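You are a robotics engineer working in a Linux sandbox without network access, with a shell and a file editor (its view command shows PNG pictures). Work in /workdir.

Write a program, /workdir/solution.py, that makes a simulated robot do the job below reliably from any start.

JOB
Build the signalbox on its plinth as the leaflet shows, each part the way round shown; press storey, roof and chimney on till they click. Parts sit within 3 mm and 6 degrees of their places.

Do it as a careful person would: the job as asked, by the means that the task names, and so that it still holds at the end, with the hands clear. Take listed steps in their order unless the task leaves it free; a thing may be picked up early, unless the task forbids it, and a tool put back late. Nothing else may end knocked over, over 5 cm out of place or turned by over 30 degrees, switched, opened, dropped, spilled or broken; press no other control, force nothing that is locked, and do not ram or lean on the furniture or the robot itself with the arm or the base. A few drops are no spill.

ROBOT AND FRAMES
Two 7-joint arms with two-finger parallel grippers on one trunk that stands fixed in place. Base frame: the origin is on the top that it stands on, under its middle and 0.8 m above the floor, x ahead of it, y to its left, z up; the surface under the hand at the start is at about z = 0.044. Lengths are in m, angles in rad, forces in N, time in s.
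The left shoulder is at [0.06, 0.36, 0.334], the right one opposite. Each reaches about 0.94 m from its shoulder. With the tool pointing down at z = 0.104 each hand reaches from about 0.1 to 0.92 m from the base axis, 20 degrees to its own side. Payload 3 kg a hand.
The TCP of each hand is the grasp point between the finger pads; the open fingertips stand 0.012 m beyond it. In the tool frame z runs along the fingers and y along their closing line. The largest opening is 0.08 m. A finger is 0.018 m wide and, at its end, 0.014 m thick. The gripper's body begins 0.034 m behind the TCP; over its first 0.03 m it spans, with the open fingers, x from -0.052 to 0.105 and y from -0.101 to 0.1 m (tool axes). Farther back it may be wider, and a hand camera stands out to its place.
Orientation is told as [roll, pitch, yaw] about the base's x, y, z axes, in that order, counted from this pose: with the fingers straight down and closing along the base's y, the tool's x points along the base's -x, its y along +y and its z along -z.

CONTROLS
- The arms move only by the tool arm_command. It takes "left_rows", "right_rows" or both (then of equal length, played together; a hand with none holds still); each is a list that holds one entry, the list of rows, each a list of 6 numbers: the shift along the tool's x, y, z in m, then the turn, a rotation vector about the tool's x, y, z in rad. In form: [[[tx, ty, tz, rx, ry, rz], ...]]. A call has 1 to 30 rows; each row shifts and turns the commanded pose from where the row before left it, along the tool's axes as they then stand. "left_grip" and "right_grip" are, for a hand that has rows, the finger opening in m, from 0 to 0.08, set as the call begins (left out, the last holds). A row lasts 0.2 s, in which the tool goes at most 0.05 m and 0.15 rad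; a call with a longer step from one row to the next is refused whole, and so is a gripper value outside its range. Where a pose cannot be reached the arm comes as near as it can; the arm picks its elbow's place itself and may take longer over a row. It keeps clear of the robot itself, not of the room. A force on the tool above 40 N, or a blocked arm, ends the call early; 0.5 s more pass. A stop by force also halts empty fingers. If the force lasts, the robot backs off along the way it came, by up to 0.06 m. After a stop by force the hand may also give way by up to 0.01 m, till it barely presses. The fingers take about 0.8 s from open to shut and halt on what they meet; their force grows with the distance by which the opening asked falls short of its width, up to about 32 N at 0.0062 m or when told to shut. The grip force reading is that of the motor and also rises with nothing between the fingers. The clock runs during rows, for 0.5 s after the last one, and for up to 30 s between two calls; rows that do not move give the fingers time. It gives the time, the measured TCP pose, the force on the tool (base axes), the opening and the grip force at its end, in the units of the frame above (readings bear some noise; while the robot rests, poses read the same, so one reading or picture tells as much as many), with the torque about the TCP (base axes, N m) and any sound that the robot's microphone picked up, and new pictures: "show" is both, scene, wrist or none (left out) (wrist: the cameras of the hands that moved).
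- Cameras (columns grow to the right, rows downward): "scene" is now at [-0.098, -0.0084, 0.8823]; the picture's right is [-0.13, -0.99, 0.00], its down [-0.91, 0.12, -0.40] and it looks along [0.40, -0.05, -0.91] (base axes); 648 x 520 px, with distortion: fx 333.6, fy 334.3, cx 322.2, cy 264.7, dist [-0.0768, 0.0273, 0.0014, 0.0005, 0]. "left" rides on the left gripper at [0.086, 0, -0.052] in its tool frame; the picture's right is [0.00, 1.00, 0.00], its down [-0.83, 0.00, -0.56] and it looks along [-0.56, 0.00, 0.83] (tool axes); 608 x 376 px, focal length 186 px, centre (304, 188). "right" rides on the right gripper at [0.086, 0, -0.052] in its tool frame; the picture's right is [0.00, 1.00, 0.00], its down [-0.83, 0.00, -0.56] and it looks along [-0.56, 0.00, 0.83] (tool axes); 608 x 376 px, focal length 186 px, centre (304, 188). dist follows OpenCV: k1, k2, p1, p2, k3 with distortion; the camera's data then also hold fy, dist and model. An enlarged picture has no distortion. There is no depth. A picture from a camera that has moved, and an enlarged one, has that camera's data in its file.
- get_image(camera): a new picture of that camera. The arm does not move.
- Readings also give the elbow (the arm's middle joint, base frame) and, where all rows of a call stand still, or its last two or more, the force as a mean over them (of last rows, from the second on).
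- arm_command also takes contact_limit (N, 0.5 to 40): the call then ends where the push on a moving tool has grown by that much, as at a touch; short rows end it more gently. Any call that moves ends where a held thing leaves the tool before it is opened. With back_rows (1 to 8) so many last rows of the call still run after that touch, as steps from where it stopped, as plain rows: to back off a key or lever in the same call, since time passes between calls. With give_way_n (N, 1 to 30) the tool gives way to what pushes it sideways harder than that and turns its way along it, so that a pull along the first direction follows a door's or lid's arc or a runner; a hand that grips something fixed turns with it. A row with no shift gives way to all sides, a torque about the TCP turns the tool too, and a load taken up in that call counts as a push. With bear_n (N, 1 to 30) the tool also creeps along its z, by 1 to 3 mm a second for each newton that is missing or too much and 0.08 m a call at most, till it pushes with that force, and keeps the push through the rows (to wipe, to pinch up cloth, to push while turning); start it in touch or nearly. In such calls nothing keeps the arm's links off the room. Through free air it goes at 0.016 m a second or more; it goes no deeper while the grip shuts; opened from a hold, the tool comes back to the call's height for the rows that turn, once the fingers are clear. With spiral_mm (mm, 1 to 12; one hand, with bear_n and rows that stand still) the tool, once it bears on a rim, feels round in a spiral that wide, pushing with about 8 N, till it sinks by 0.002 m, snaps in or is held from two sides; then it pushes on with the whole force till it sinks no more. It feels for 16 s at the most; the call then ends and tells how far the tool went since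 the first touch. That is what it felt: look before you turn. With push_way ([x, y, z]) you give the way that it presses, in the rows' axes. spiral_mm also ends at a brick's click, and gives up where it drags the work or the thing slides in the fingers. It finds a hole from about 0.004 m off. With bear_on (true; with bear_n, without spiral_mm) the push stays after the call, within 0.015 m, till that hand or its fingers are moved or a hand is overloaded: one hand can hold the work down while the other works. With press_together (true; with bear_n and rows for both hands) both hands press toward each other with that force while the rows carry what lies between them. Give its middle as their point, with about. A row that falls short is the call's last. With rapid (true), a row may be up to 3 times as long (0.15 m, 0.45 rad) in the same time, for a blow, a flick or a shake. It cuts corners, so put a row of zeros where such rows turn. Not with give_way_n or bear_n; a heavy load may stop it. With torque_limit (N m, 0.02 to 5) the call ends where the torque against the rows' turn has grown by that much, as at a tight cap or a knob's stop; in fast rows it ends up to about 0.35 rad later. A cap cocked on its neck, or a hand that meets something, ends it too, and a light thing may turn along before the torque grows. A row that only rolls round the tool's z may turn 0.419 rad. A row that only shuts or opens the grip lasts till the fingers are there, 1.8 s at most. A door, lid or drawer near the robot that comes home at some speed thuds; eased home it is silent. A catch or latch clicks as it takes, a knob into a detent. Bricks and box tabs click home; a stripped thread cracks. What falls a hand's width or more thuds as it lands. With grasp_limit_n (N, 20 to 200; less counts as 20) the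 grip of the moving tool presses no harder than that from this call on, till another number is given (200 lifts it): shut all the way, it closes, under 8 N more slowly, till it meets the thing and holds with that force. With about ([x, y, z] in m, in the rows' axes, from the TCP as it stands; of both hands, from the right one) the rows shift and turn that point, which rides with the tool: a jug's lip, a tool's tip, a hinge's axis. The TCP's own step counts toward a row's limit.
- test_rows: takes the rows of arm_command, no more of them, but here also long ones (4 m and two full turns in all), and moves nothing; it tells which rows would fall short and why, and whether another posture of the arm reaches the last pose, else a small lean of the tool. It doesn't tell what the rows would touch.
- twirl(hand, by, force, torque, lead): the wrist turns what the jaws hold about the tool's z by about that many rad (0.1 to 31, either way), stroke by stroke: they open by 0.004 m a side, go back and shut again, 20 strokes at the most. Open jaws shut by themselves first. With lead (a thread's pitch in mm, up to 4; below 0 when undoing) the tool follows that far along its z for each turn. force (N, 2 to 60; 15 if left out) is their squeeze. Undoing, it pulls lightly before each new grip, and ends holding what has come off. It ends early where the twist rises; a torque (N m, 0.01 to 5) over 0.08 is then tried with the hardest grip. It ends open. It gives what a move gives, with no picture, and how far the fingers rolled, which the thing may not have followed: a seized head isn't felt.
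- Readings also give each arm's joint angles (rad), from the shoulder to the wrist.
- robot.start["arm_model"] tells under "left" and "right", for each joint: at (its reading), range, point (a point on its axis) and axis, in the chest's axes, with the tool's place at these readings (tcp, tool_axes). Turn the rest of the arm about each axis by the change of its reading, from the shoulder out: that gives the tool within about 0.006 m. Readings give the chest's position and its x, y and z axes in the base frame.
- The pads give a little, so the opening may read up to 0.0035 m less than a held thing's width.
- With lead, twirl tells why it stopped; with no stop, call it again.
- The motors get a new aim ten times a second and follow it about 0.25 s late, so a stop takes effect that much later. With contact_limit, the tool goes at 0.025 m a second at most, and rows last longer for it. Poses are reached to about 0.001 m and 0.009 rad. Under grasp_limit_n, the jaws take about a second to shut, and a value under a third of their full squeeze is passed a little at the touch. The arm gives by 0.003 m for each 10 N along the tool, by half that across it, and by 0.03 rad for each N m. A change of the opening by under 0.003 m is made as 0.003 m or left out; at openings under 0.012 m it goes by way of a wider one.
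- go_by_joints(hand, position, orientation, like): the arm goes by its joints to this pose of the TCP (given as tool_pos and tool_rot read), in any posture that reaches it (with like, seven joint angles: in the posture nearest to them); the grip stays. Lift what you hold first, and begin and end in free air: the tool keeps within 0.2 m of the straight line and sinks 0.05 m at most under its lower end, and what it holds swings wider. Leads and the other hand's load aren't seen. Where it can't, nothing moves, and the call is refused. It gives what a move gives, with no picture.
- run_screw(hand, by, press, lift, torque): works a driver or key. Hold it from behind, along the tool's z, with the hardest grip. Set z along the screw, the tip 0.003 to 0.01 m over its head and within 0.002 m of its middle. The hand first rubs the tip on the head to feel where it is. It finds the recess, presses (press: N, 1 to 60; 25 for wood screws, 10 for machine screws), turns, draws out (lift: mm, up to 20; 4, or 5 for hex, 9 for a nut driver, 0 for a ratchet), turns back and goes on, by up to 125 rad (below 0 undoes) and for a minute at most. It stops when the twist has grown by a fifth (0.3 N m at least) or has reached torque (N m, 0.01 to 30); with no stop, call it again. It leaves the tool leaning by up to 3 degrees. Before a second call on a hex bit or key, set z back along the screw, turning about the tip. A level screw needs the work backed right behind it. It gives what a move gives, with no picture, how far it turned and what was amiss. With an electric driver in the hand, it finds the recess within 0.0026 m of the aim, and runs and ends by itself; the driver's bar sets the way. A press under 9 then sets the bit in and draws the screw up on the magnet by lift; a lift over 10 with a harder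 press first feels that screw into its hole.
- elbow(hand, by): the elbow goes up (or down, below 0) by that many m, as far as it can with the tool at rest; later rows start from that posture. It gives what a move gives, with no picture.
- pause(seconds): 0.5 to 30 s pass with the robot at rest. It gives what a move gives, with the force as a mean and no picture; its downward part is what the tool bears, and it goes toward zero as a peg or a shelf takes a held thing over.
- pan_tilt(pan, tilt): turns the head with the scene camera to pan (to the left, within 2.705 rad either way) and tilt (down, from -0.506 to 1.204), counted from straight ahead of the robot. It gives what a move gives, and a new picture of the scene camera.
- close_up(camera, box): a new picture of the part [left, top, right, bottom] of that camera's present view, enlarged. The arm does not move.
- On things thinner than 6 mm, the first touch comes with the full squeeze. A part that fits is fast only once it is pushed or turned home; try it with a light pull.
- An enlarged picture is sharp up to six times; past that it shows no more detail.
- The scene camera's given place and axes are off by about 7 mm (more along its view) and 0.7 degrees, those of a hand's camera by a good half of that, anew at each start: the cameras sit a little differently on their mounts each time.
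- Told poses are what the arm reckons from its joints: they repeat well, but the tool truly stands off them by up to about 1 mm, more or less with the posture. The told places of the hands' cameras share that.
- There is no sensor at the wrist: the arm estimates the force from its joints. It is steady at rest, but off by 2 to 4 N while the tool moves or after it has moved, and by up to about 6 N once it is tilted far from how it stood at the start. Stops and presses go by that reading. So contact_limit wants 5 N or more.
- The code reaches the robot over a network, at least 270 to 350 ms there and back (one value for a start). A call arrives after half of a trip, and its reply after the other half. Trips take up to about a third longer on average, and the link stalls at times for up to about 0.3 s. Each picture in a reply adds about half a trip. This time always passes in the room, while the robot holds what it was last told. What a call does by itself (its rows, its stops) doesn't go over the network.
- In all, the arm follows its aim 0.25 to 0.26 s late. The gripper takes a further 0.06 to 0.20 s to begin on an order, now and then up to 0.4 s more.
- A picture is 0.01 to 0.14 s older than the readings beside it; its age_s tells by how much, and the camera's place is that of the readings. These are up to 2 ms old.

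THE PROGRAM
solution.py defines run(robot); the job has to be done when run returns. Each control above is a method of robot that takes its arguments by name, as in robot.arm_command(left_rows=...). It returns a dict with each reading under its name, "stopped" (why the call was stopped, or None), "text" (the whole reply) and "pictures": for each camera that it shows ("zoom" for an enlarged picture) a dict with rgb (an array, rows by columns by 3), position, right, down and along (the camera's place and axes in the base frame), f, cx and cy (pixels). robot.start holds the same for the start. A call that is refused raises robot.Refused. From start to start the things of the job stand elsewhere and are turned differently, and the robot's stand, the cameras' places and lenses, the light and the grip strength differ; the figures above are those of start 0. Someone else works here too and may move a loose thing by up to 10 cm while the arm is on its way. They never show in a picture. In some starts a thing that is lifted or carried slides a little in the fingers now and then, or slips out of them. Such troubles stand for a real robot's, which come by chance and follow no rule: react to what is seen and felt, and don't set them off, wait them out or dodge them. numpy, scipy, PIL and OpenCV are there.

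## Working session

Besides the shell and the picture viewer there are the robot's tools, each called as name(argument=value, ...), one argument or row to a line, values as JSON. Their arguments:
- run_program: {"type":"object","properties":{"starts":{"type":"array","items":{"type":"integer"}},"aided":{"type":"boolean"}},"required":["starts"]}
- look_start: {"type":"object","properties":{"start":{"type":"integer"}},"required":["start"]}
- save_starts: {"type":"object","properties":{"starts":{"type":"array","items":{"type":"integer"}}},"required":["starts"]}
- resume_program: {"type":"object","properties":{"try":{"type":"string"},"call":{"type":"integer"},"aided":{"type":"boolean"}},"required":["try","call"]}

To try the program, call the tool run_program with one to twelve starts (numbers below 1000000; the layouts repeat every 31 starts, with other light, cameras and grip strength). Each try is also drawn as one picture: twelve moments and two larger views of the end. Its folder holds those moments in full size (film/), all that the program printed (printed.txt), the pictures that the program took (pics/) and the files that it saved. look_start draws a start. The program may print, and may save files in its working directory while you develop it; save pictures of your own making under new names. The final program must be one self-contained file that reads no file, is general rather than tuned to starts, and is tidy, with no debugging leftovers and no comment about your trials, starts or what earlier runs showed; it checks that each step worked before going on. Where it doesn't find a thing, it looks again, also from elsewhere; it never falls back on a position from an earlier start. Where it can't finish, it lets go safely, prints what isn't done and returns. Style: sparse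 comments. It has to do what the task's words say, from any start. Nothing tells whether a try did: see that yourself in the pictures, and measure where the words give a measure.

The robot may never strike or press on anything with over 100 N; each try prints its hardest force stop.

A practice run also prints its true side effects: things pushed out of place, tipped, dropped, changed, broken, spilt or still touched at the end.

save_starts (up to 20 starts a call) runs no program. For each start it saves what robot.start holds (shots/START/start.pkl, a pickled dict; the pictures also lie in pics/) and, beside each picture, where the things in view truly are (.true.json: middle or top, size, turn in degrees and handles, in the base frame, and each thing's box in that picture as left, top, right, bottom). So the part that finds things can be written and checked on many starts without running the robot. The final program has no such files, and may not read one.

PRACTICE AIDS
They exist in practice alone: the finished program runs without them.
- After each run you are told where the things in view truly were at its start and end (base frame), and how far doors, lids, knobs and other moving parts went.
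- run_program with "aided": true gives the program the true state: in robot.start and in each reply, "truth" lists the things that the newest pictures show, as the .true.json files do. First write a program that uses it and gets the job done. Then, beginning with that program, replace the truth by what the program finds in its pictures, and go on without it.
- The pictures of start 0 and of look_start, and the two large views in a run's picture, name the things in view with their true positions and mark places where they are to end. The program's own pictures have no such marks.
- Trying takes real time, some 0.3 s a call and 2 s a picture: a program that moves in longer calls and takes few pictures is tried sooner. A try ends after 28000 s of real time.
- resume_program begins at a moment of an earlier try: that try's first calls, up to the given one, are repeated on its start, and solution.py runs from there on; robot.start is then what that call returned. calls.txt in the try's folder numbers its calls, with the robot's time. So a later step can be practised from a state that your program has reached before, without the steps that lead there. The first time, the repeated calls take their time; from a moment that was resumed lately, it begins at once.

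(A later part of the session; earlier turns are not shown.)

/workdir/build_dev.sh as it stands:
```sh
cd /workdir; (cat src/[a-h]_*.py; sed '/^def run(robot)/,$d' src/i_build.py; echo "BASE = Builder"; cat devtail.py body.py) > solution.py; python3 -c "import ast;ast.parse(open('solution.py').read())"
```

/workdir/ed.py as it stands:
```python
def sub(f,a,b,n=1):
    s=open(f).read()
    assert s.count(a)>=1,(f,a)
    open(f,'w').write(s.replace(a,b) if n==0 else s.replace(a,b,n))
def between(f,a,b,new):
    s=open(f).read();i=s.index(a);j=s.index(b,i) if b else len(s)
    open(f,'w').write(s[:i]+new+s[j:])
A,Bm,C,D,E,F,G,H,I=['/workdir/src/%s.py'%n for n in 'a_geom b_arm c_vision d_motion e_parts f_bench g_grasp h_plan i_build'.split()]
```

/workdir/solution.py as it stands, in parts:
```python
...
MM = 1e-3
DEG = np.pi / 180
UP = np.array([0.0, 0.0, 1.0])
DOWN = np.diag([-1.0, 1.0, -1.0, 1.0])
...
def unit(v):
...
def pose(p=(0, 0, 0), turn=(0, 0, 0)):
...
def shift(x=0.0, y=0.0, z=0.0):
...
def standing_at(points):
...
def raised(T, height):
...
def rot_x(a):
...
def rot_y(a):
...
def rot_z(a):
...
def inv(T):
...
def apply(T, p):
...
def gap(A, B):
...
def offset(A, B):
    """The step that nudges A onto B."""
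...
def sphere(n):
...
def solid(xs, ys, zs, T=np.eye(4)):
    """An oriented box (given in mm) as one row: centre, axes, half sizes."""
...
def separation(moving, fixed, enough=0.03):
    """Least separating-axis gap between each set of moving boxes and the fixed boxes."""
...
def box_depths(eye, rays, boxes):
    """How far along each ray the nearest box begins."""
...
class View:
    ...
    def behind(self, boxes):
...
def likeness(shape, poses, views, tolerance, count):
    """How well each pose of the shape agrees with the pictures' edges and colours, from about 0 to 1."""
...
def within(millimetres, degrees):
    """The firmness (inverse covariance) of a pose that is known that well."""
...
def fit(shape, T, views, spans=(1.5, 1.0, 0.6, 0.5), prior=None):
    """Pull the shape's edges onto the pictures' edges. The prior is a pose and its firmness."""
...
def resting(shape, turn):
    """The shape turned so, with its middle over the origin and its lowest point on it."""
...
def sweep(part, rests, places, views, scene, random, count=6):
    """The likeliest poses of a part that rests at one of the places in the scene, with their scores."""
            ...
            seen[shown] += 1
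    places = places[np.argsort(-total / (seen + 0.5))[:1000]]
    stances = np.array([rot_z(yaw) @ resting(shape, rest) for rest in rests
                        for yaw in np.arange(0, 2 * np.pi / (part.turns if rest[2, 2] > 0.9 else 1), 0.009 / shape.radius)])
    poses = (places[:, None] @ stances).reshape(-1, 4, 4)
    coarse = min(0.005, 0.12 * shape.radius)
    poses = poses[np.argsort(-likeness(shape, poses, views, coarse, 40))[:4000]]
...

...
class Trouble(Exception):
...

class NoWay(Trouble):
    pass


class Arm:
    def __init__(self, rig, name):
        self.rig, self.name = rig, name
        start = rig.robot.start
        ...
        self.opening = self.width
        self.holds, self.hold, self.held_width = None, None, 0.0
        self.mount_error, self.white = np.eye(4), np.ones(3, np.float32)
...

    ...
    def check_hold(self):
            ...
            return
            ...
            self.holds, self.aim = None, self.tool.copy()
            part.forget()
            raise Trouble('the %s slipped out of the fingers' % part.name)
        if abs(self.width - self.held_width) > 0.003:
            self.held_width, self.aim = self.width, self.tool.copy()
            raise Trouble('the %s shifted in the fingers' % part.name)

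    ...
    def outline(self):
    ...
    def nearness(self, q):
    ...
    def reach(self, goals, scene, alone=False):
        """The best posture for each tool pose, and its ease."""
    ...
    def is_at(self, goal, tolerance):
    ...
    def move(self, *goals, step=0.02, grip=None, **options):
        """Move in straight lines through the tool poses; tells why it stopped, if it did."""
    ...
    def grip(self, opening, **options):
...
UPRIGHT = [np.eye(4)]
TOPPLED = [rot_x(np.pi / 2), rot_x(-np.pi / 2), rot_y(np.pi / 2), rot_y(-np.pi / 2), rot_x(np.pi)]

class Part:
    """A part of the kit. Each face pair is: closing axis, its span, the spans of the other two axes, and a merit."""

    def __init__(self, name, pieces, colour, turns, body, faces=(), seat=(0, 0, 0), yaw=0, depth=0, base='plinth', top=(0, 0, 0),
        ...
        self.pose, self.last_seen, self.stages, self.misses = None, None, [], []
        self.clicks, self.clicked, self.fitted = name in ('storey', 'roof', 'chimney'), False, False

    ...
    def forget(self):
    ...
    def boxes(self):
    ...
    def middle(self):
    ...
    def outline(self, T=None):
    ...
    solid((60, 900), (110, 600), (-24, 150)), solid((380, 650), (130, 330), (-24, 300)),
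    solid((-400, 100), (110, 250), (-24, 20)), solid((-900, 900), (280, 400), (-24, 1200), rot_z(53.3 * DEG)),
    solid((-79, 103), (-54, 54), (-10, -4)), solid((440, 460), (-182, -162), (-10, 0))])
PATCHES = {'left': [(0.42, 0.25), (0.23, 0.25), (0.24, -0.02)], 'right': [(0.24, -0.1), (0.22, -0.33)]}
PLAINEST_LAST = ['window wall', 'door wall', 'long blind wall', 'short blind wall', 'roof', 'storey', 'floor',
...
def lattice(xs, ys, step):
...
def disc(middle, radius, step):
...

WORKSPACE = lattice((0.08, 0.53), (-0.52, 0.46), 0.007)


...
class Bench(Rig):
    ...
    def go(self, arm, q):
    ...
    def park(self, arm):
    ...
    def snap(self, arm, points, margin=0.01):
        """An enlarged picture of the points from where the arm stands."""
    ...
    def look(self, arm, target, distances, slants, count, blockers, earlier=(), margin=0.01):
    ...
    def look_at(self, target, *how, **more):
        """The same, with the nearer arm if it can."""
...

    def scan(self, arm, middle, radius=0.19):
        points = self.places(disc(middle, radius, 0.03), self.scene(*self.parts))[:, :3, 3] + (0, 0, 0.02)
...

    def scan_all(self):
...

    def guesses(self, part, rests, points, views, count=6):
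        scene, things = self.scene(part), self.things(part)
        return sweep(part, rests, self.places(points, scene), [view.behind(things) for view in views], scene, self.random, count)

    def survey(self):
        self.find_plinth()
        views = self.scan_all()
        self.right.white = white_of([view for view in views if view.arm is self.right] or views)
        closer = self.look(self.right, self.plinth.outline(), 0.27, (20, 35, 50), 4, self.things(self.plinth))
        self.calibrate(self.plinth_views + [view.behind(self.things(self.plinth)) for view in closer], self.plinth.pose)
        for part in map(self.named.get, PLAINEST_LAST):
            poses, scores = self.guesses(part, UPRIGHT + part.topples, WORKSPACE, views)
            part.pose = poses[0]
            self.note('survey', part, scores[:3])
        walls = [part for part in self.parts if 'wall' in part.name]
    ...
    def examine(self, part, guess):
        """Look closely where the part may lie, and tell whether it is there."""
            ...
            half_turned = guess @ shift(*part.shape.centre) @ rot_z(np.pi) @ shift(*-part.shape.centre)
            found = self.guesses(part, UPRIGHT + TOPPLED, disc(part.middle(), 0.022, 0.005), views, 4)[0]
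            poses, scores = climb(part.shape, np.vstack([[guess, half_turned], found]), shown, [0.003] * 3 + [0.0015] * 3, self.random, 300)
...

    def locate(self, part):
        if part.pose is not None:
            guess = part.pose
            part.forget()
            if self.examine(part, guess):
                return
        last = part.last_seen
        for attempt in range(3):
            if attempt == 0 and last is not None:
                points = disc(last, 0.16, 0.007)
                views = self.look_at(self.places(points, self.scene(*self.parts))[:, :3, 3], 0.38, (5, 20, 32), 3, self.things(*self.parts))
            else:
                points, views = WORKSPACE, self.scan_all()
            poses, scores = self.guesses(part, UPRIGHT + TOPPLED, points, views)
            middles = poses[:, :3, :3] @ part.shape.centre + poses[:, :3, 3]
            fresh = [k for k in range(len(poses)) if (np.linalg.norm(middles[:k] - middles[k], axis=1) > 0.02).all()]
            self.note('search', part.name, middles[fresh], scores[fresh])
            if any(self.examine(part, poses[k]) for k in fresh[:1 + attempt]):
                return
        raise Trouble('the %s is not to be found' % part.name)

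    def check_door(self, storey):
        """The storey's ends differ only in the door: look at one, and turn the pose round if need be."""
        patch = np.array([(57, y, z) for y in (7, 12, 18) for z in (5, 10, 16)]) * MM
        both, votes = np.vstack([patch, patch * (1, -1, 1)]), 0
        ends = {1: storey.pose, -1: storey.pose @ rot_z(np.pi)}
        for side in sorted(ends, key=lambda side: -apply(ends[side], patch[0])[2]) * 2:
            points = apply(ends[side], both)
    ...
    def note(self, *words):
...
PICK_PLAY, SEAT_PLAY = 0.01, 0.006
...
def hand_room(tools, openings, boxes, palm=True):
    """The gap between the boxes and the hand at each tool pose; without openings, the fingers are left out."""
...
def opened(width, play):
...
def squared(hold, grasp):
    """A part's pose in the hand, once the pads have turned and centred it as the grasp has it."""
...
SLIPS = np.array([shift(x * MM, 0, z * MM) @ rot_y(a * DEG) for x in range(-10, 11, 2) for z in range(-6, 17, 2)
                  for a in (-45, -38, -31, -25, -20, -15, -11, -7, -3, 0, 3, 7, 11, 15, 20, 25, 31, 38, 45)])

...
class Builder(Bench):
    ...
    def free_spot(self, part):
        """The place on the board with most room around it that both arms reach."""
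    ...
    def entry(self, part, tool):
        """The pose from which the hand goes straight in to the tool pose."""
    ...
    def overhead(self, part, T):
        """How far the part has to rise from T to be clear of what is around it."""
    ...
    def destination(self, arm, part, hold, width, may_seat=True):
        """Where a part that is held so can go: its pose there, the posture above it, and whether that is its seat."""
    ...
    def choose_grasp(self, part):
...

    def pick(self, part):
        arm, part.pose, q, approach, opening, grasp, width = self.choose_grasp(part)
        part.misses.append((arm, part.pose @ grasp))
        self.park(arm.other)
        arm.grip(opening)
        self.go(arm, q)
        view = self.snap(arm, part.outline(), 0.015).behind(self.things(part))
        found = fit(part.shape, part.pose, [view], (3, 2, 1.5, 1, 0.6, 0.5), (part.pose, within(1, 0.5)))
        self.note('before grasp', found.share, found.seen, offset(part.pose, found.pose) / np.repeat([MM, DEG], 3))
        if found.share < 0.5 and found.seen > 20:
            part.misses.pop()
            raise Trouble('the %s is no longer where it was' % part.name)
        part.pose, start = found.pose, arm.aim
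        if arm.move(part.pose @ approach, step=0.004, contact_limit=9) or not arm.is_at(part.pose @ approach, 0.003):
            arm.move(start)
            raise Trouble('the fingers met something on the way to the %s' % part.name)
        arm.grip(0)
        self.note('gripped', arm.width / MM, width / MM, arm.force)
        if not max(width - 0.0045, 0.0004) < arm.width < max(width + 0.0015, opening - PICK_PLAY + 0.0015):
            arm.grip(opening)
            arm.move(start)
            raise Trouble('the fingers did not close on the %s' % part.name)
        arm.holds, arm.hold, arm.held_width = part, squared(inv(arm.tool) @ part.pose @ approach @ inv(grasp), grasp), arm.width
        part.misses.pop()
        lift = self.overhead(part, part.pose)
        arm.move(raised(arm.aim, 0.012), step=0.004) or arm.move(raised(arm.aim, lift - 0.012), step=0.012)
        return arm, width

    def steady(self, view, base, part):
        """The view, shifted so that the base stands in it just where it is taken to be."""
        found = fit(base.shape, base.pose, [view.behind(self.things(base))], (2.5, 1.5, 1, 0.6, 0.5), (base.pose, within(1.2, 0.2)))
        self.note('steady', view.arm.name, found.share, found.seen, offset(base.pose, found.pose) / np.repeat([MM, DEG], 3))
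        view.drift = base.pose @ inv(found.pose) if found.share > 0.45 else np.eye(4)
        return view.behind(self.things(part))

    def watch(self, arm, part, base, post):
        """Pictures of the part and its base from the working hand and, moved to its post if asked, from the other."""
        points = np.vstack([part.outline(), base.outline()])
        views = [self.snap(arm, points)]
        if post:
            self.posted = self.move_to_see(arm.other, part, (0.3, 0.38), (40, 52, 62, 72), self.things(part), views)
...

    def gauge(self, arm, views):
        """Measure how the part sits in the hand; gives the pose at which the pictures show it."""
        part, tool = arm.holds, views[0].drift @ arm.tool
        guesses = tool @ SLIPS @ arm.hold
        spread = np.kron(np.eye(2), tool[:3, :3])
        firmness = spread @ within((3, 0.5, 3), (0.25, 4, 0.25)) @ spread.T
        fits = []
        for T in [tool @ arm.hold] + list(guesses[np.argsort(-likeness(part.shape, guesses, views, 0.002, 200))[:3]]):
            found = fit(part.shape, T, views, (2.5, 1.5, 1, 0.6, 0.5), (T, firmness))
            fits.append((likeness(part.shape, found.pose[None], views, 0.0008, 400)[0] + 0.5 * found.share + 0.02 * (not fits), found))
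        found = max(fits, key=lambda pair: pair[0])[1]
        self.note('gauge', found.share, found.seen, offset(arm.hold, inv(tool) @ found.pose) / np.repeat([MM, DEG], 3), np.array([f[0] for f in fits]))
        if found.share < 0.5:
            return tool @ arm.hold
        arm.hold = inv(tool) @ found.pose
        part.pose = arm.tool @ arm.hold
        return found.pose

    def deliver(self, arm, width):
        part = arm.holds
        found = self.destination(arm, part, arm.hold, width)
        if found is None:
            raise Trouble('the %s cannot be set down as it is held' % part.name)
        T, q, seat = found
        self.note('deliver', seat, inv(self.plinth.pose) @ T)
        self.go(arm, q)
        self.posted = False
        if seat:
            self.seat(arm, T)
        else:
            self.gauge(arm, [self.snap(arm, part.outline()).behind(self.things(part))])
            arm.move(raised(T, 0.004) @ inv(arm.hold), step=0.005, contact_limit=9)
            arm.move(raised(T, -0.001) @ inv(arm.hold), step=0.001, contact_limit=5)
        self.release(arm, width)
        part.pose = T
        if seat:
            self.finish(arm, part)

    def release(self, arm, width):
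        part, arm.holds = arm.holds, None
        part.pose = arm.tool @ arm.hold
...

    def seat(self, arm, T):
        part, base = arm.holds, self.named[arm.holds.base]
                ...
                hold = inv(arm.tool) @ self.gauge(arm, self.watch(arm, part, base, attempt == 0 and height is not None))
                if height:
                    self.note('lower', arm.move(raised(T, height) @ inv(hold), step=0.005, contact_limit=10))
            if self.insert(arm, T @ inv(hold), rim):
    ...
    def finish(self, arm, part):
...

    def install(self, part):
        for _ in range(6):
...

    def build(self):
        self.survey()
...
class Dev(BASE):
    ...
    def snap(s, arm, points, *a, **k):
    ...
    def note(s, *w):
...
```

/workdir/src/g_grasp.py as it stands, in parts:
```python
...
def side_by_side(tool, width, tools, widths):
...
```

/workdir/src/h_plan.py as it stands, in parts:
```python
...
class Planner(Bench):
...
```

View /workdir/v/a.png

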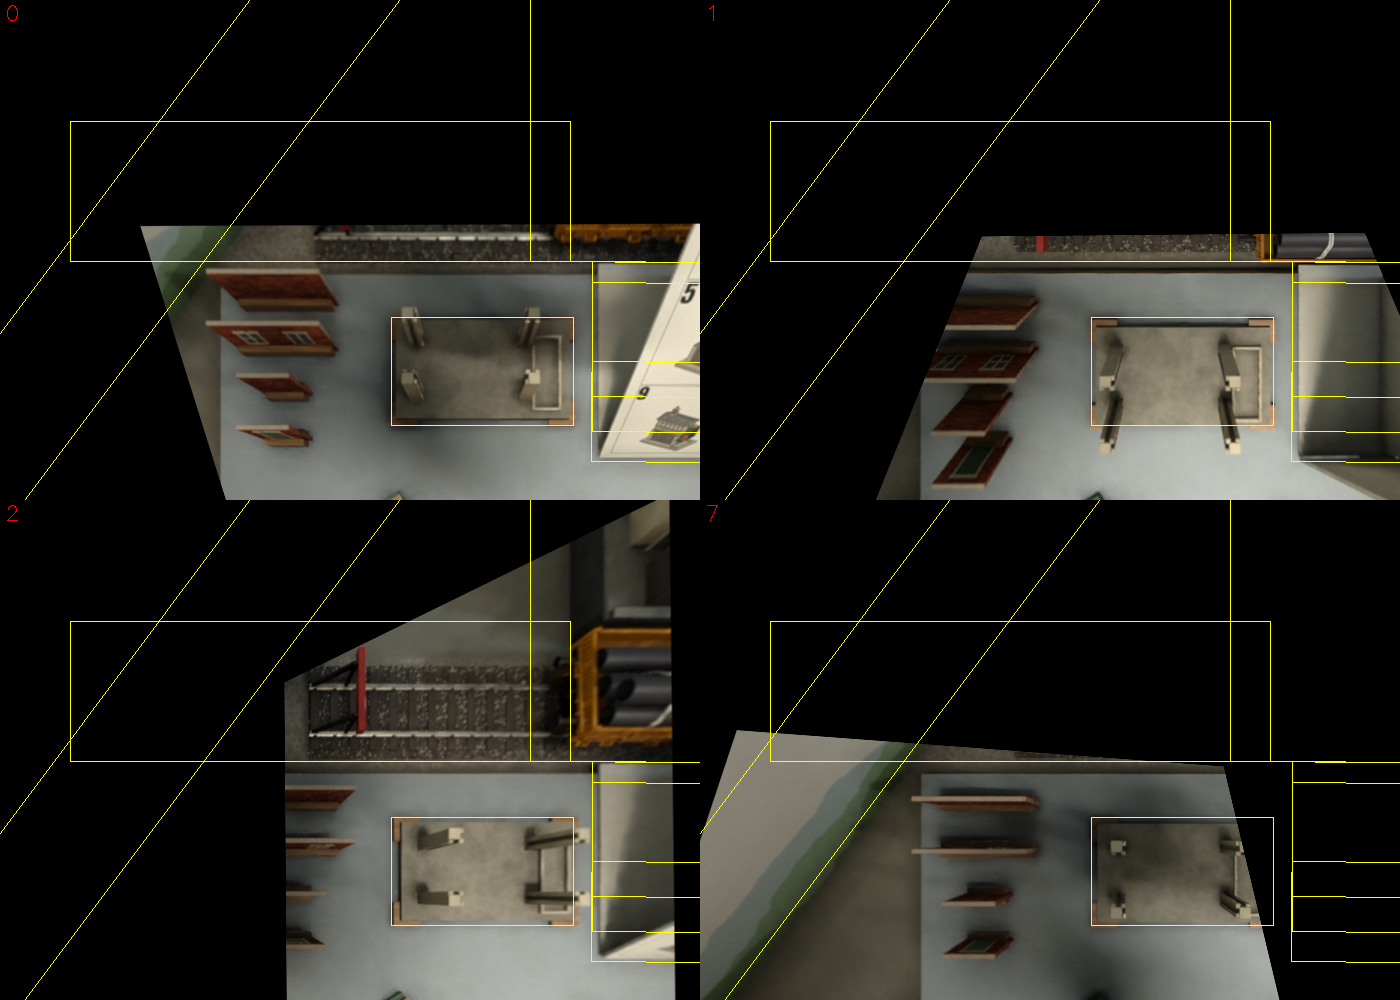

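```bash
cd /workdir && python3 - <<'EOF'
from ed import *
sub(F,"solid((-400, 100), (110, 250), (-24, 20)), ","solid((-165, 100), (112, 215), (-24, -9)), solid((-162, -100), (130, 200), (-24, 20)),\n    ")
sub(F,"WORKSPACE = lattice((0.08, 0.53), (-0.52, 0.46), 0.007)","WORKSPACE = lattice((0.08, 0.53), (-0.52, 0.46), 0.007)\nTABLE = lattice((0, 0.75), (-0.6, 0.6), 0.007)")
sub(F,"PATCHES = {'left': [(0.42, 0.25), (0.23, 0.25), (0.24, -0.02)], 'right': [(0.24, -0.1), (0.22, -0.33)]}",
 "PATCHES = [('left', 0.42, 0.25), ('left', 0.23, 0.25), ('left', 0.24, -0.02), ('right', 0.24, -0.1), ('right', 0.22, -0.33)]\nFAR_PATCHES = [('left', 0.55, 0.12), ('left', 0.28, 0.45), ('left', 0.08, 0.12), ('right', 0.08, -0.15), ('right', 0.25, -0.52)]")
between(F,"    def scan(","    def guesses(",'''    def scan(self, patches):
        views = []
        for name, *middle in patches:
            arm, points = getattr(self, name), self.places(disc(middle, 0.19, 0.03), self.scene(*self.parts))[:, :3, 3]
            self.park(arm.other)
            views += self.look(arm, points + (0, 0, 0.02), 0.42, (5, 20, 32), 2, self.things(*self.parts)) if len(points) else []
        return views

''')
sub(F,"views = self.scan_all()\n        self.right.white","views = self.scan(PATCHES)\n        self.right.white")
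between(F,"    def guesses(","    def survey(",'''    def guesses(self, part, rests, points, views, count=6):
        scene, things = self.scene(part), self.things(part)
        places = np.vstack([self.places(points, scene), self.perches(points, part)])
        return sweep(part, rests, places, [view.behind(things) for view in views], scene, self.random, count)

    def perches(self, points, part):
        """Poses at the points on top of the plinth and, for a part that was dropped, of the other parts."""
        below = [other.boxes() for other in self.named.values()
                 if other.pose is not None and other is not part and (part.dropped or other is self.plinth)]
        eye = np.array([0.3, 0, 20])
        depths = box_depths(eye, points - eye, np.vstack(below))
        return standing_at(eye + (points - eye)[depths < 1] * depths[depths < 1, None])

''')
between(F,"    def locate(","    def check_door(",'''    def locate(self, part):
        """Find the part: where it was seen last, else around there, else anywhere in reach."""
        if part.pose is not None:
            guess = part.pose
            part.forget()
            if self.examine(part, guess):
                return
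        around = disc(part.last_seen, 0.18, 0.007)
        for attempt in range(4):
            if attempt % 2:
                points, views = TABLE, self.scan(PATCHES + FAR_PATCHES)
            else:
                targets = np.vstack([self.places(around, self.scene(*self.parts))[:, :3, 3], part.last_seen])
                points, views = around, self.look_at(targets, 0.38 - 0.03 * attempt, (5, 20, 32), 3 + attempt, self.things(*self.parts))
            poses, scores = self.guesses(part, UPRIGHT + TOPPLED, points, views)
            if part.dropped or attempt > 1:
                leaning, their_scores = self.guesses(part, LEANING, points, views)
                poses = np.vstack([poses, leaning])[np.argsort(-np.r_[scores, their_scores - 0.02])]
                scores = np.sort(np.r_[scores, their_scores - 0.02])[::-1]
            middles = poses[:, :3, :3] @ part.shape.centre + poses[:, :3, 3]
            fresh = [k for k in range(len(poses)) if (np.linalg.norm(middles[:k] - middles[k], axis=1) > 0.02).all()]
            self.note('search', part.name, middles[fresh], scores[fresh], poses[0])
            if any(self.examine(part, poses[k]) for k in fresh[:1 + (attempt + 1) // 2]):
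                return
        raise Trouble('the %s is not to be found' % part.name)

''')
sub(F,"found = self.guesses(part, UPRIGHT + TOPPLED, disc(part.middle(), 0.022, 0.005), views, 4)[0]","found = np.vstack([self.guesses(part, rests, disc(part.middle(), 0.022, 0.005), views, 4)[0]\n                               for rests in [UPRIGHT + TOPPLED] + [LEANING] * part.dropped])")
sub(E,"\n\nclass Part:","LEANING = [pose(turn=np.arccos(up[2]) * unit(np.cross(up, UP))) for up in sphere(60)]\n\n\nclass Part:")
sub(E,"        self.clicks, self.clicked, self.fitted = name in ('storey', 'roof', 'chimney'), False, False","        self.clicks, self.clicked, self.fitted, self.dropped = name in ('storey', 'roof', 'chimney'), False, False, False")
between(C,"    places = places[np.argsort(-total","    poses = (places[:, None]",'''    stances = np.array([rot_z(yaw) @ resting(shape, rest) for rest in rests
                        for yaw in np.arange(0, 2 * np.pi / (part.turns if rest[2, 2] == 1 else 1), 0.009 / shape.radius)])
    places = places[np.argsort(-total / (seen + 0.5))[:min(1000, 300000 // len(stances))]]
''')
sub(D,"class NoWay(Trouble):\n    pass\n","class NoWay(Trouble):\n    pass\n\n\nclass Shifted(Trouble):\n    pass\n")
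sub(D,"            part.forget()\n","            part.dropped = True\n            part.forget()\n")
sub(D,"raise Trouble('the %s shifted in","raise Shifted('the %s shifted in")
sub(D,"self.holds, self.hold, self.held_width = None, None, 0.0","self.holds, self.hold, self.held_width, self.span = None, None, 0.0, 0.0")
sub(D,"self.held_width, self.aim = self.width, self.tool.copy()","self.held_width, self.span, self.aim = self.width, self.width, self.tool.copy()")

between(I,"    def pick(","    def steady(",'''    def pick(self, part):
        choice = self.choose_grasp(part)
        arm, part.pose = choice.arm, choice.pose
        part.misses.append((arm, part.pose @ choice.grasp))
        self.park(arm.other)
        arm.grip(choice.opening)
        self.go(arm, choice.posture)
        view = self.snap(arm, part.outline(), 0.015).behind(self.things(part))
        found = fit(part.shape, part.pose, [view], (3, 2, 1.5, 1, 0.6, 0.5), (part.pose, within(1, 0.5)))
        self.note('before grasp', found.share, found.seen, offset(part.pose, found.pose) / np.repeat([MM, DEG], 3))
        if found.share < 0.5 and found.seen > 20:
            part.misses.pop()
            raise Trouble('the %s is no longer where it was' % part.name)
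        part.pose = found.pose
        self.close_on(part, choice)
        part.misses.pop()
        return arm

    def close_on(self, part, choice):
        """From the posture before the part, go in and shut the fingers on it."""
        arm, _, _, approach, opening, grasp, width = choice
        start, goal = arm.aim, part.pose @ approach
        if arm.move(self.entry(part, goal), goal, step=0.0045, contact_limit=9) or not arm.is_at(goal, 0.003):
            arm.move(start)
            raise Trouble('the fingers met something on the way to the %s' % part.name)
        arm.grip(0)
        self.note('gripped', arm.width / MM, width / MM, arm.force)
        if not max(width - 0.0045, 0.0006) < arm.width < max(width + 0.0015, opening - PICK_PLAY + 0.0015):
            arm.grip(opening)
            arm.move(start)
            raise Trouble('the fingers did not close on the %s' % part.name)
        arm.hold = squared(inv(arm.tool) @ goal @ inv(grasp), grasp)
        arm.holds, arm.held_width, arm.span, arm.other.holds, part.setbacks = part, arm.width, width, None, []

    def lift(self, arm):
        part = arm.holds
        if separation(part.boxes()[None], self.scene(part))[0] < 0.004:
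            height = self.overhead(part, part.pose)
            arm.move(raised(arm.aim, 0.012), step=0.004) or arm.move(raised(arm.aim, height - 0.012), step=0.012)

''')
between(I,"    def gauge(","    def seat(",'''    def gauge(self, arm, views):
        """Measure how the part sits in the hand; gives the pose at which the pictures show it."""
        part, tool = arm.holds, views[0].drift @ arm.tool
        spread = np.kron(np.eye(2), tool[:3, :3])
        firmness = spread @ within((3, 0.5, 3), (0.25, 4, 0.25)) @ spread.T
        fits = []
        for slips in (SLIPS, WIDE_SLIPS):
            guesses = tool @ slips @ arm.hold
            for T in [tool @ arm.hold] + list(guesses[np.argsort(-likeness(part.shape, guesses, views, 0.002, 200))[:3]]):
                found = fit(part.shape, T, views, (2.5, 1.5, 1, 0.6, 0.5), (T, firmness))
                fits.append((likeness(part.shape, found.pose[None], views, 0.0008, 400)[0] + 0.5 * found.share + 0.02 * (not fits), found))
            found = max(fits, key=lambda pair: pair[0])[1]
            self.note('gauge', found.share, found.seen, offset(arm.hold, inv(tool) @ found.pose) / np.repeat([MM, DEG], 3), np.array([f[0] for f in fits]))
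            if found.share > 0.65:
                break
        if found.share < 0.5:
            return tool @ arm.hold
        arm.hold = inv(tool) @ found.pose
        part.pose = arm.tool @ arm.hold
        return found.pose

    def own_view(self, arm):
        return self.snap(arm, arm.holds.outline(), 0.02).behind(self.things(arm.holds))

    def deliver(self, arm):
        """Take the part that the arm holds one step on: to its seat, to the other hand or onto the board."""
        part = arm.holds
        self.lift(arm)
        target = self.destination(arm, part, inv(arm.hold), arm.span)
        if part.stages is None and (part.setbacks or not target.kind):
            self.detour_value(part, [])
            target = self.destination(arm, part, inv(arm.hold), arm.span)
        self.note('deliver', target.kind, target.worth, target.kind and inv(self.plinth.pose) @ target.pose)
        if not target.kind or len(part.setbacks) > 3:
            return self.put_down(arm)
        part.setbacks.append((target.kind, target.pose))
        self.park(arm.other)
        self.go(arm, target.posture)
        self.posted = False
        if target.kind == 'meeting':
            return self.hand_over(arm, target.taker)
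        if target.kind == 'seat':
            self.seat(arm, target.pose)
        else:
            self.stage(arm, target.pose)
        self.release(arm)
        part.pose = target.pose
        if target.kind == 'seat':
            self.finish(arm, part)

    def tool_for(self, arm, T):
        """The tool pose that puts the held part at T."""
        goal = T @ inv(arm.hold)
        if gap(goal, arm.tool)[1] > 0.25 or hand_room(goal[None], opened(np.array([arm.span]), SEAT_PLAY), self.scene(arm.holds))[0] < -0.001:
            raise Shifted('the %s has slid in the fingers' % arm.holds.name)
        return goal

    def stage(self, arm, T):
        self.gauge(arm, [self.own_view(arm)])
        goal = self.tool_for(arm, T)
        arm.move(raised(goal, 0.004), step=0.005, contact_limit=9) or arm.move(raised(goal, -0.001), step=0.001, contact_limit=5)

    def hand_over(self, arm, taker):
        part = arm.holds
        taker.arm.grip(taker.opening)
        self.go(taker.arm, taker.posture)
        self.gauge(arm, [self.own_view(arm), self.snap(taker.arm, part.outline(), 0.02).behind(self.things(part))])
        if not side_by_side(inv(arm.hold), arm.span, taker.grasp[None], np.array([taker.width]))[0]:
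            raise Shifted('the %s has slid in the fingers' % part.name)
        self.close_on(part, taker)
        arm.grip(opened(arm.span, PICK_PLAY))
        arm.move(arm.aim @ shift(z=-0.03), step=0.008) or arm.move(arm.aim @ shift(z=0.03 - STANDOFF))

    def put_down(self, arm):
        """Lower what the hand holds onto a free place on the board till it touches, and let go."""
        part = arm.holds
        height = max(-apply(DOWN @ arm.hold, part.shape.corners)[:, 2].min(), 0.012)
        spot = shift(*self.free_spot(part))
        goals = np.array([raised(spot, height + 0.04) @ rot_z(yaw) @ DOWN for yaw in np.arange(12) * np.pi / 6])
        q, ease = arm.reach(goals, self.scene(part), True)
        room = hand_room(raised(goals, -0.04), np.full(len(goals), 0.08), self.things(part))
        best = np.argmax(np.clip(ease, 0, 0.6) * (0.001 + np.maximum(room, 0)) * arm.nearness(q))
        self.park(arm.other)
        self.go(arm, q[best])
        arm.move(raised(arm.aim, -0.03), step=0.005, contact_limit=7) or arm.move(raised(arm.aim, -0.014), step=0.002, contact_limit=5)
        self.release(arm)
        part.dropped = True

    def release(self, arm):
        part, arm.holds = arm.holds, None
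        part.pose = arm.tool @ arm.hold
        arm.grip(opened(arm.span, SEAT_PLAY))
        arm.move(self.entry(part, arm.aim), step=0.008)

''')
sub(I,"                if height:\n","                self.tool_for(arm, T)\n                if height:\n")
between(I,"    def install(","    def build(",'''    def holder(self):
        return next((arm for arm in self.arms if arm.holds), None)

    def install(self, part):
        for _ in range(14):
            try:
                if self.holder():
                    self.gauge(self.holder(), [self.own_view(self.holder())])
                else:
                    self.locate(part)
                    if part.name == 'storey':
                        self.check_door(part)
                    self.pick(part)
                self.deliver(self.holder())
                if part.fitted:
                    return
            except Shifted as trouble:
                self.note('TROUBLE', trouble)
                del part.setbacks[-1:]
            except Trouble as trouble:
                self.note('TROUBLE', trouble)
        raise Trouble('the %s would not go into its place' % part.name)

''')
sub(G,"                  for a in (-45, -38,","                  for a in (-45, -38,")
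open(G,'a').write('''WIDE_SLIPS = np.array([shift(x * MM, 0, z * MM) @ rot_y(a * DEG) for x in range(-24, 25, 3) for z in range(-9, 31, 3) for a in range(-120, 121, 6)])
''')
EOF
cat > body.py <<'EOF'
class Drop(Dev):
    plan = {}
    def deliver(s, arm):
        part = arm.holds
        if part.name in s.plan:
            x, y, z, tilt = s.plan.pop(part.name); s.lift(arm)
            T = shift(x, y, z) @ rot_x(tilt * DEG) @ rot_y(tilt * DEG / 2) @ shift(*-arm.tool[:3, 3]) @ arm.tool
            s.go(arm, arm.reach([T], s.scene(part))[0][0])
            arm.holds = None; part.pose = arm.tool @ arm.hold; arm.grip(arm.width + 0.015); part.forget(); part.dropped = True
            raise Trouble('test drop')
        return super().deliver(arm)
def run(robot):
    d = Drop(robot)
    d.plan = {'long blind wall': (0.33, 0.03, 0.11, 15), 'short blind wall': (0.33, 0.03, 0.11, 15)}
    try:
        d.survey()
        for p in d.parts[:2]: d.install(p)
    except Trouble as e:
        print('GAVE UP', e)
    except Exception:
        print(traceback.format_exc()[-500:])
    finally:
        print('%.0fs cpu %.0f fitted' % (d.t, time.process_time()), sum(p.fitted for p in d.parts)); d.save()
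EOF
sh build_dev.sh; python3 -m pyflakes solution.py 2>/dev/null | head
```

```text
(no output)
```

run_program(
  starts=[40,33],
  aided=true,
)

```text
start 40: the program ran to its end; ended at 781 s after 257 calls; force stops 0; side effects: none; picture: runs/019_start40/film.png
truly, at the start (base frame, m): long blind wall middle [0.497, 0.26, 0.044], turned -90.0 degrees; short blind wall middle [0.407, 0.26, 0.044], turned -90.0 degrees; door wall middle [0.362, 0.26, 0.044], turned -90.0 degrees; window wall middle [0.452, 0.26, 0.044], turned -90.0 degrees; plank floor middle [0.231, 0.315, 0.023], turned -140.0 degrees; lever frame middle [0.263, -0.05, 0.034], turned -154.0 degrees; black model heater middle [0.257, -0.31, 0.036], turned -90.0 degrees; green staircase middle [0.277, 0.143, 0.046], turned 122.0 degrees; glazed storey middle [0.174, -0.11, 0.028], turned -89.0 degrees; slate roof middle [0.164, 0.125, 0.025], turned -179.0 degrees; brick chimney middle [0.315, -0.432, 0.022], turned -169.0 degrees; digger stick middle [0.628, -0.412, 0.229], turned to -0.0 degrees (shut 0.0, open 28.0); stick push rod middle [0.655, -0.417, 0.261], turned to 0.0 degrees (shut 0.0, open 80.0); servo horn middle [0.626, -0.425, 0.238], turned to -0.0 degrees (shut 0.0, open 80.0); bucket rocker middle [0.603, -0.405, 0.184], turned to -0.0 degrees (shut 0.0, open 80.0); servo push rod middle [0.612, -0.422, 0.214], turned to 0.0 degrees (shut 0.0, open 80.0)
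truly, at the end (base frame, m): long blind wall middle [0.346, 0.061, 0.016], turned -92.0 degrees; short blind wall middle [0.407, 0.26, 0.044], turned -90.0 degrees; door wall middle [0.362, 0.26, 0.044], turned -90.0 degrees; window wall middle [0.452, 0.26, 0.044], turned -90.0 degrees; plank floor middle [0.231, 0.315, 0.023], turned -140.0 degrees; lever frame middle [0.263, -0.05, 0.034], turned -154.0 degrees; black model heater middle [0.257, -0.31, 0.036], turned -90.0 degrees; green staircase middle [0.277, 0.143, 0.046], turned 122.0 degrees; glazed storey middle [0.174, -0.11, 0.028], turned -89.0 degrees; slate roof middle [0.164, 0.125, 0.025], turned -179.0 degrees; brick chimney middle [0.315, -0.432, 0.022], turned -169.0 degrees; stone plinth middle [0.429, 0.068, 0.049], turned -90.0 degrees; signalbox kit board middle [0.367, -0.07, 0.015], turned -90.0 degrees; yellow wagon fourth wheelset middle [0.594, -0.009, 0.024], turned to -0.0 degrees (shut 0.0, open 360.0); tied bundle of pipes middle [0.577, -0.117, 0.072], turned -90.0 degrees; yellow wagon middle [0.594, -0.122, 0.04], turned -90.0 degrees
truly, parts that move: digger stick turns from 0 (shut) to 28 (open) degrees: -0 at the start, -0 to -0 on the way, -0 at the end; stick push rod turns from 0 (shut) to 80 (open) degrees: 0 at the start, 0 to 0 on the way, 0 at the end; servo horn turns from 0 (shut) to 80 (open) degrees: -0 at the start, -0 to -0 on the way, -0 at the end; bucket rocker turns from 0 (shut) to 80 (open) degrees: -0 at the start, -0 to -0 on the way, -0 at the end; servo push rod turns from 0 (shut) to 80 (open) degrees: 0 at the start, 0 to 0 on the way, 0 at the end; yellow wagon fourth wheelset turns from 0 (shut) to 360 (open) degrees: -0 at the start, -0 to -0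 on the way, -0 at the end; bucket link turns from 0 (shut) to 80 (open) degrees: 0 at the start, 0 to 0 on the way, 0 at the end; digger coupler turns from 0 (shut) to 22 (open) degrees: -0 at the start, -0 to -0 on the way, -0 at the end
192s test drop
254s the fingers met something on the way to the long blind wall
300s the fingers met something on the way to the long blind wall
312s the long blind wall lies where no hand can take it
340s the long blind wall lies where no hand can take it
404s the fingers met something on the way to the long blind wall
422s the long blind wall lies where no hand can take it
488s the fingers met something on the way to the long blind wall
536s the fingers met something on the way to the long blind wall
584s the fingers met something on the way to the long blind wall
632s the fingers met something on the way to the long blind wall
681s the fingers met something on the way to the long blind wall
730s the fingers met something on the way to the long blind wall
781s the fingers met something on the way to the long blind wall
GAVE UP the long blind wall would not go into its place
781s cpu 268 fitted 0

start 33: the program ran to its end; ended at 333 s after 163 calls; force stops 0; side effects: none; picture: runs/019_start33/film.png
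truly, at the start (base frame, m): long blind wall middle [0.497, 0.26, 0.044], turned -90.0 degrees; short blind wall middle [0.407, 0.26, 0.044], turned -90.0 degrees; door wall middle [0.362, 0.26, 0.044], turned -90.0 degrees; window wall middle [0.452, 0.26, 0.044], turned -90.0 degrees; plank floor middle [0.173, 0.205, 0.013], turned 78.0 degrees; lever frame middle [0.158, -0.042, 0.02], turned 126.0 degrees; black model heater middle [0.253, -0.455, 0.036], turned 141.0 degrees; green staircase middle [0.161, -0.225, 0.032], turned -67.0 degrees; glazed storey middle [0.295, 0.103, 0.042], turned -17.0 degrees; slate roof middle [0.269, -0.048, 0.031], turned -90.0 degrees; brick chimney middle [0.273, -0.273, 0.022], turned -175.0 degrees; stick push rod middle [0.655, -0.417, 0.261], turned to 0.0 degrees (shut 0.0, open 80.0); digger stick middle [0.628, -0.412, 0.229], turned to -0.0 degrees (shut 0.0, open 28.0); stick servo horn middle [0.661, -0.42, 0.237], turned to -0.0 degrees (shut 0.0, open 80.0); servo horn middle [0.626, -0.425, 0.238], turned to -0.0 degrees (shut 0.0, open 80.0); servo push rod middle [0.612, -0.422, 0.214], turned to 0.0 degrees (shut 0.0, open 80.0)
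truly, at the end (base frame, m): long blind wall middle [0.455, 0.079, 0.054], turned 90.0 degrees; short blind wall middle [0.429, 0.028, 0.054], turned 180.0 degrees; door wall middle [0.362, 0.26, 0.044], turned -90.0 degrees; window wall middle [0.452, 0.26, 0.044], turned -90.0 degrees; plank floor middle [0.173, 0.205, 0.013], turned 78.0 degrees; lever frame middle [0.158, -0.042, 0.02], turned 126.0 degrees; black model heater middle [0.253, -0.455, 0.036], turned 141.0 degrees; green staircase middle [0.161, -0.225, 0.032], turned -67.0 degrees; glazed storey middle [0.297, 0.104, 0.042], turned -16.0 degrees; slate roof middle [0.269, -0.048, 0.031], turned -90.0 degrees; brick chimney middle [0.273, -0.273, 0.022], turned -175.0 degrees; stone plinth middle [0.429, 0.068, 0.049], turned -90.0 degrees; signalbox kit board middle [0.367, -0.07, 0.015], turned -90.0 degrees; yellow wagon fourth wheelset middle [0.594, -0.009, 0.024], turned to -0.0 degrees (shut 0.0, open 360.0); tied bundle of pipes middle [0.577, -0.117, 0.072], turned -90.0 degrees; yellow wagon middle [0.594, -0.122, 0.04], turned -90.0 degrees
truly, parts that move: stick push rod turns from 0 (shut) to 80 (open) degrees: 0 at the start, 0 to 0 on the way, 0 at the end; digger stick turns from 0 (shut) to 28 (open) degrees: -0 at the start, -0 to -0 on the way, -0 at the end; stick servo horn turns from 0 (shut) to 80 (open) degrees: -0 at the start, -0 to -0 on the way, -0 at the end; servo horn turns from 0 (shut) to 80 (open) degrees: -0 at the start, -0 to -0 on the way, -0 at the end; servo push rod turns from 0 (shut) to 80 (open) degrees: 0 at the start, 0 to 0 on the way, 0 at the end; yellow wagon fourth wheelset turns from 0 (shut) to 360 (open) degrees: -0 at the start, -0 to -0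 on the way, -0 at the end; bucket link turns from 0 (shut) to 80 (open) degrees: 0 at the start, 0 to 0 on the way, 0 at the end; bucket rocker turns from 0 (shut) to 80 (open) degrees: -0 at the start, -0 to -0 on the way, -0 at the end
188s the left hand met something
219s the long blind wall has slid in the fingers
297s the left hand met something
332s cpu 52 fitted 2
```

```bash
cd /workdir && sed -n '/=====/,$p' runs/019_start40/notes.txt | cut -c1-230 | head -48; echo; sed -n '/=====/,$p' runs/019_start33/notes.txt | cut -c1-230 | grep -v steady | head -40
```

```text
[53 119s p21] ===== long blind wall
[64 159s p23] examine long blind wall 0.89 [1.   0.93] [0.45 0.37]
[64 159s p23] found long blind wall [497.  259.5  13.8] [-0.  -0.1 90.1] off truth [-0.  -0.6 -0.2] [0.27 0.58]
[64 159s p23] grasp left 0.9 way 0 merit 0.9 onward 1.0 seat [-14.3   0.   39.5] [  0.   0. 180.]
[68 173s p24] before grasp 0.99 201 [-0.49 -0.24  0.   -0.32  0.4  -0.11]
[70 178s p24] gripped 3.5 4.0 [-0.2 -0.6  1.1]
[78 192s p24] TROUBLE test drop
[85 208s p27] search long blind wall [[0.35 0.06 0.02]
 [0.37 0.08 0.01]
 [0.36 0.04 0.01]
 [0.33 0.06 0.04]] [0.65 0.54 0.53 0.48] [376.   60.2  16.9] [-92.7   0.2  87.8]
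[89 228s p29] examine long blind wall 0.85 [0.85 1.  ] [0.39 0.38]
[89 228s p29] found long blind wall [375.9  59.8  16. ] [-90.4   0.1  87.7] off truth [-0.  -1.  -0.3] [0.76 0.96]
[89 228s p29] grasp left 0.0 way 0 merit 0.25 onward 0.24 meeting [ 0.  11.8 37. ] [-180.  -84.   90.]
[89 228s p29] grasp left 0.0 way 0 merit 0.25 onward 0.24 meeting [  0.  -11.8  37. ] [180. -84. -90.]
[94 250s p30] before grasp 0.94 154 [ 0.17  0.18  0.46  0.17  0.06 -0.1 ]
[95 253s p30] stop hand): the force on the tool changed by as much as was asked 
[96 254s p30] TROUBLE the fingers met something on the way to the long blind wall
[101 270s p32] examine long blind wall 0.86 [0.86 1.  ] [0.39 0.39]
[101 270s p32] found long blind wall [376.   59.9  16. ] [-90.4   0.1  87.7] off truth [ 0.  -0.9 -0.2] [0.77 0.93]
[101 270s p32] grasp left 0.0 way 0 merit 0.23 onward 0.12 meeting [ 0.  11.9 45.2] [-180.   84.  -90.]
[106 296s p33] before grasp 0.99 263 [-0.07  0.25  0.34  0.22  0.52  0.  ]
[107 299s p33] stop hand): the force on the tool changed by as much as was asked 
[108 300s p33] TROUBLE the fingers met something on the way to the long blind wall
[113 312s p35] examine long blind wall 0.85 [0.95 1.  ] [0.34 0.39]
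[113 312s p35] found long blind wall [375.5  60.   15.6] [-90.2   0.   87.7] off truth [-0.4 -0.8 -0.5] [0.75 0.97]
[113 312s p35] TROUBLE the long blind wall lies where no hand can take it
[117 340s p37] examine long blind wall 0.85 [0.88 0.99] [0.38 0.39]
[117 340s p37] found long blind wall [375.8  60.   15.6] [-90.    0.1  87.6] off truth [-0.2 -0.8 -0.4] [0.95 0.43]
[117 340s p37] TROUBLE the long blind wall lies where no hand can take it
[121 368s p39] examine long blind wall 0.83 [0.84 1.  ] [0.37 0.36]
[121 368s p39] found long blind wall [375.7  60.2  15.8] [-89.9  -0.1  87.8] off truth [-0.3 -0.6 -0.2] [0.99 0.94]
[121 368s p39] grasp right 0.0 way 0 merit 0.25 onward 0.03 stage [  0.  -11.   46.3] [90. 90.  0.]
[129 399s p40] before grasp 0.89 247 [ 2.64  0.52  0.26 -0.1  -0.15 -0.01]
[130 402s p40] stop hand): the force on the tool changed by as much as was asked 
[131 404s p40] TROUBLE the fingers met something on the way to the long blind wall
[140 422s p42] examine long blind wall 0.87 [0.97 1.  ] [0.36 0.39]
[140 422s p42] found long blind wall [376.2  60.4  15.6] [-90.2   0.   87.7] off truth [ 0.2 -0.4 -0.5] [0.63 0.93]
[140 422s p42] TROUBLE the long blind wall lies where no hand can take it
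[144 450s p44] examine long blind wall 0.84 [0.85 0.98] [0.39 0.38]
[144 450s p44] found long blind wall [376.   60.2  16.1] [-90.4   0.1  87.7] off truth [ 0.1 -0.6 -0.1] [0.82 0.9 ]
[144 450s p44] grasp left 0.0 way 0 merit 0.25 onward 0.24 meeting [ 0.  11.8 37. ] [-180.  -84.   90.]
[144 450s p44] grasp left 0.0 way 0 merit 0.25 onward 0.24 meeting [  0.  -11.8  37. ] [180. -84. -90.]
[144 450s p44] grasp right 0.0 way 0 merit 0.25 onward 0.07 meeting [ 0.  11.8 37. ] [-180.  -84.   90.]
[144 450s p44] grasp right 0.0 way 0 merit 0.25 onward 0.07 meeting [  0.  -11.8  37. ] [180. -84. -90.]
[152 483s p45] before grasp 0.92 157 [-0.75  0.21 -0.11  0.11  0.13 -0.04]
[153 486s p45] stop hand): the force on the tool changed by as much as was asked 
[154 488s p45] TROUBLE the fingers met something on the way to the long blind wall

[54 123s p21] ===== long blind wall
[63 160s p23] examine long blind wall 0.93 [1.   0.96] [0.45 0.44]
[63 160s p23] found long blind wall [496.5 259.3  14.1] [-0.  -0.1 90. ] off truth [-0.5 -0.7  0.1] [0.94 0.89]
[63 160s p23] grasp left 0.74 way 0 merit 0.84 onward 0.95 seat [-11.5   0.   50.2] [  0. -15. 180.]
[63 160s p23] grasp left 0.72 way 0 merit 0.8 onward 0.95 seat [-10.   0.  56.] [ 0. 15.  0.]
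[67 172s p24] before grasp 0.95 201 [ 0.28 -0.4  -0.31 -0.22  0.12 -0.  ]
[69 176s p24] gripped 3.5 4.0 [0.1 2.  0.3]
[75 188s p24] stop hand): the force on the tool changed by as much as was asked 
[75 188s p24] TROUBLE the left hand met something
[76 188s p25] gauge 1.0 152 [ 0.1  -0.07  3.77  0.27  2.59 -0.08] [0.77 0.82 0.81 0.81]
[78 191s p25] deliver seat 0.76 [ 0. 26.  0.] [ 0.  0. -0.]
[85 203s p27] gauge 0.94 295 [ 0.92  0.27 -4.16 -0.17 -1.29  0.14] [0.73 0.8  0.8  0.8 ]
[86 206s p27] lower None
[88 206s p29] gauge 0.93 189 [ 2.26 -0.3   2.54  0.13  3.54  0.08] [0.72 0.75 0.75 0.76]
[90 211s p29]   at [ 0.   -0.03 55.59 -0.31  0.22  0.18] [-0.8  2.6  1.9]
[91 214s p29] stop hand): the force on the tool changed by as much as was asked 
[92 216s p29]   at [ 0.7  -0.03 34.19 -0.59 -0.18 -0.01] [-1.4  5.3  7.4]
[95 219s p31] gauge 0.93 230 [-18.23   0.52 -15.19  -0.19 -25.47   0.11] [0.54 0.71 0.71 0.67]
[95 219s p31] TROUBLE the long blind wall has slid in the fingers
[96 219s p32] gauge 0.97 144 [-0.8  -0.    1.44  0.05 -0.5  -0.07] [0.72 0.56 0.47 0.54]
[96 219s p32] deliver seat 0.15 [ 0. 26.  9.] [  0.   0. 180.]
[106 242s p34] gauge 0.93 270 [ 2.43  0.16 -1.39  0.06  0.12 -0.05] [0.71 0.8  0.81 0.79]
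[107 245s p34] lower None
[109 245s p36] gauge 0.96 326 [-0.53 -0.11 -0.2  -0.16 -0.28 -0.07] [0.85 0.83 0.83 0.84]
[111 250s p36]   at [ 0.04  0.17 46.12  0.15  0.2  -0.26] [1.1 1.  0.4]
[113 256s p36]   at [ 0.14 -0.13 -5.78  0.15  0.2  -0.15] [ 0.1  1.3 -1.4]
[117 260s p38] misfit 0.99 319 [ 0.24 -0.06 -0.13  0.02  0.12 -0.01] [0.93 0.92 0.77 0.7  0.62 0.73 0.73 0.74 0.74 0.61]
[117 260s p38] ===== short blind wall
[124 273s p40] examine short blind wall 0.96 [1. 1.] [0.5  0.42]
[124 273s p40] found short blind wall [406.3 259.4  14.3] [ -0.    0.2 -90. ] off truth [-0.7 -0.7  0.3] [0.94 0.93]
[124 273s p40] grasp left 0.1 way 0 merit 0.63 onward 0.24 seat [-16.9   0.   61.7] [  0.  45. 180.]
[127 283s p41] before grasp 1.0 130 [ 0.4  -0.08 -0.1   0.12  0.11  0.16]
[129 288s p41] gripped 3.2 4.0 [-0.4  1.9  0.1]
[134 297s p41] stop hand): the force on the tool changed by as much as was asked 
[134 297s p41] TROUBLE the left hand met something
[135 297s p42] gauge 1.0 84 [-4.35  0.1  -6.03  0.07 -7.43 -0.02] [0.74 0.79 0.72 0.72]
[137 300s p42] deliver seat 0.1 [52. -0. 15.] [ 0.  0. 90.]
[144 315s p44] gauge 0.86 327 [ 5.96  0.66  7.06 -0.14  8.92  0.26] [0.73 0.82 0.82 0.82]
[145 318s p44] lower None
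[147 318s p46] gauge 0.92 299 [ 0.79  0.16  0.16  0.16  0.45 -0.06] [0.9  0.88 0.88 0.88]
```

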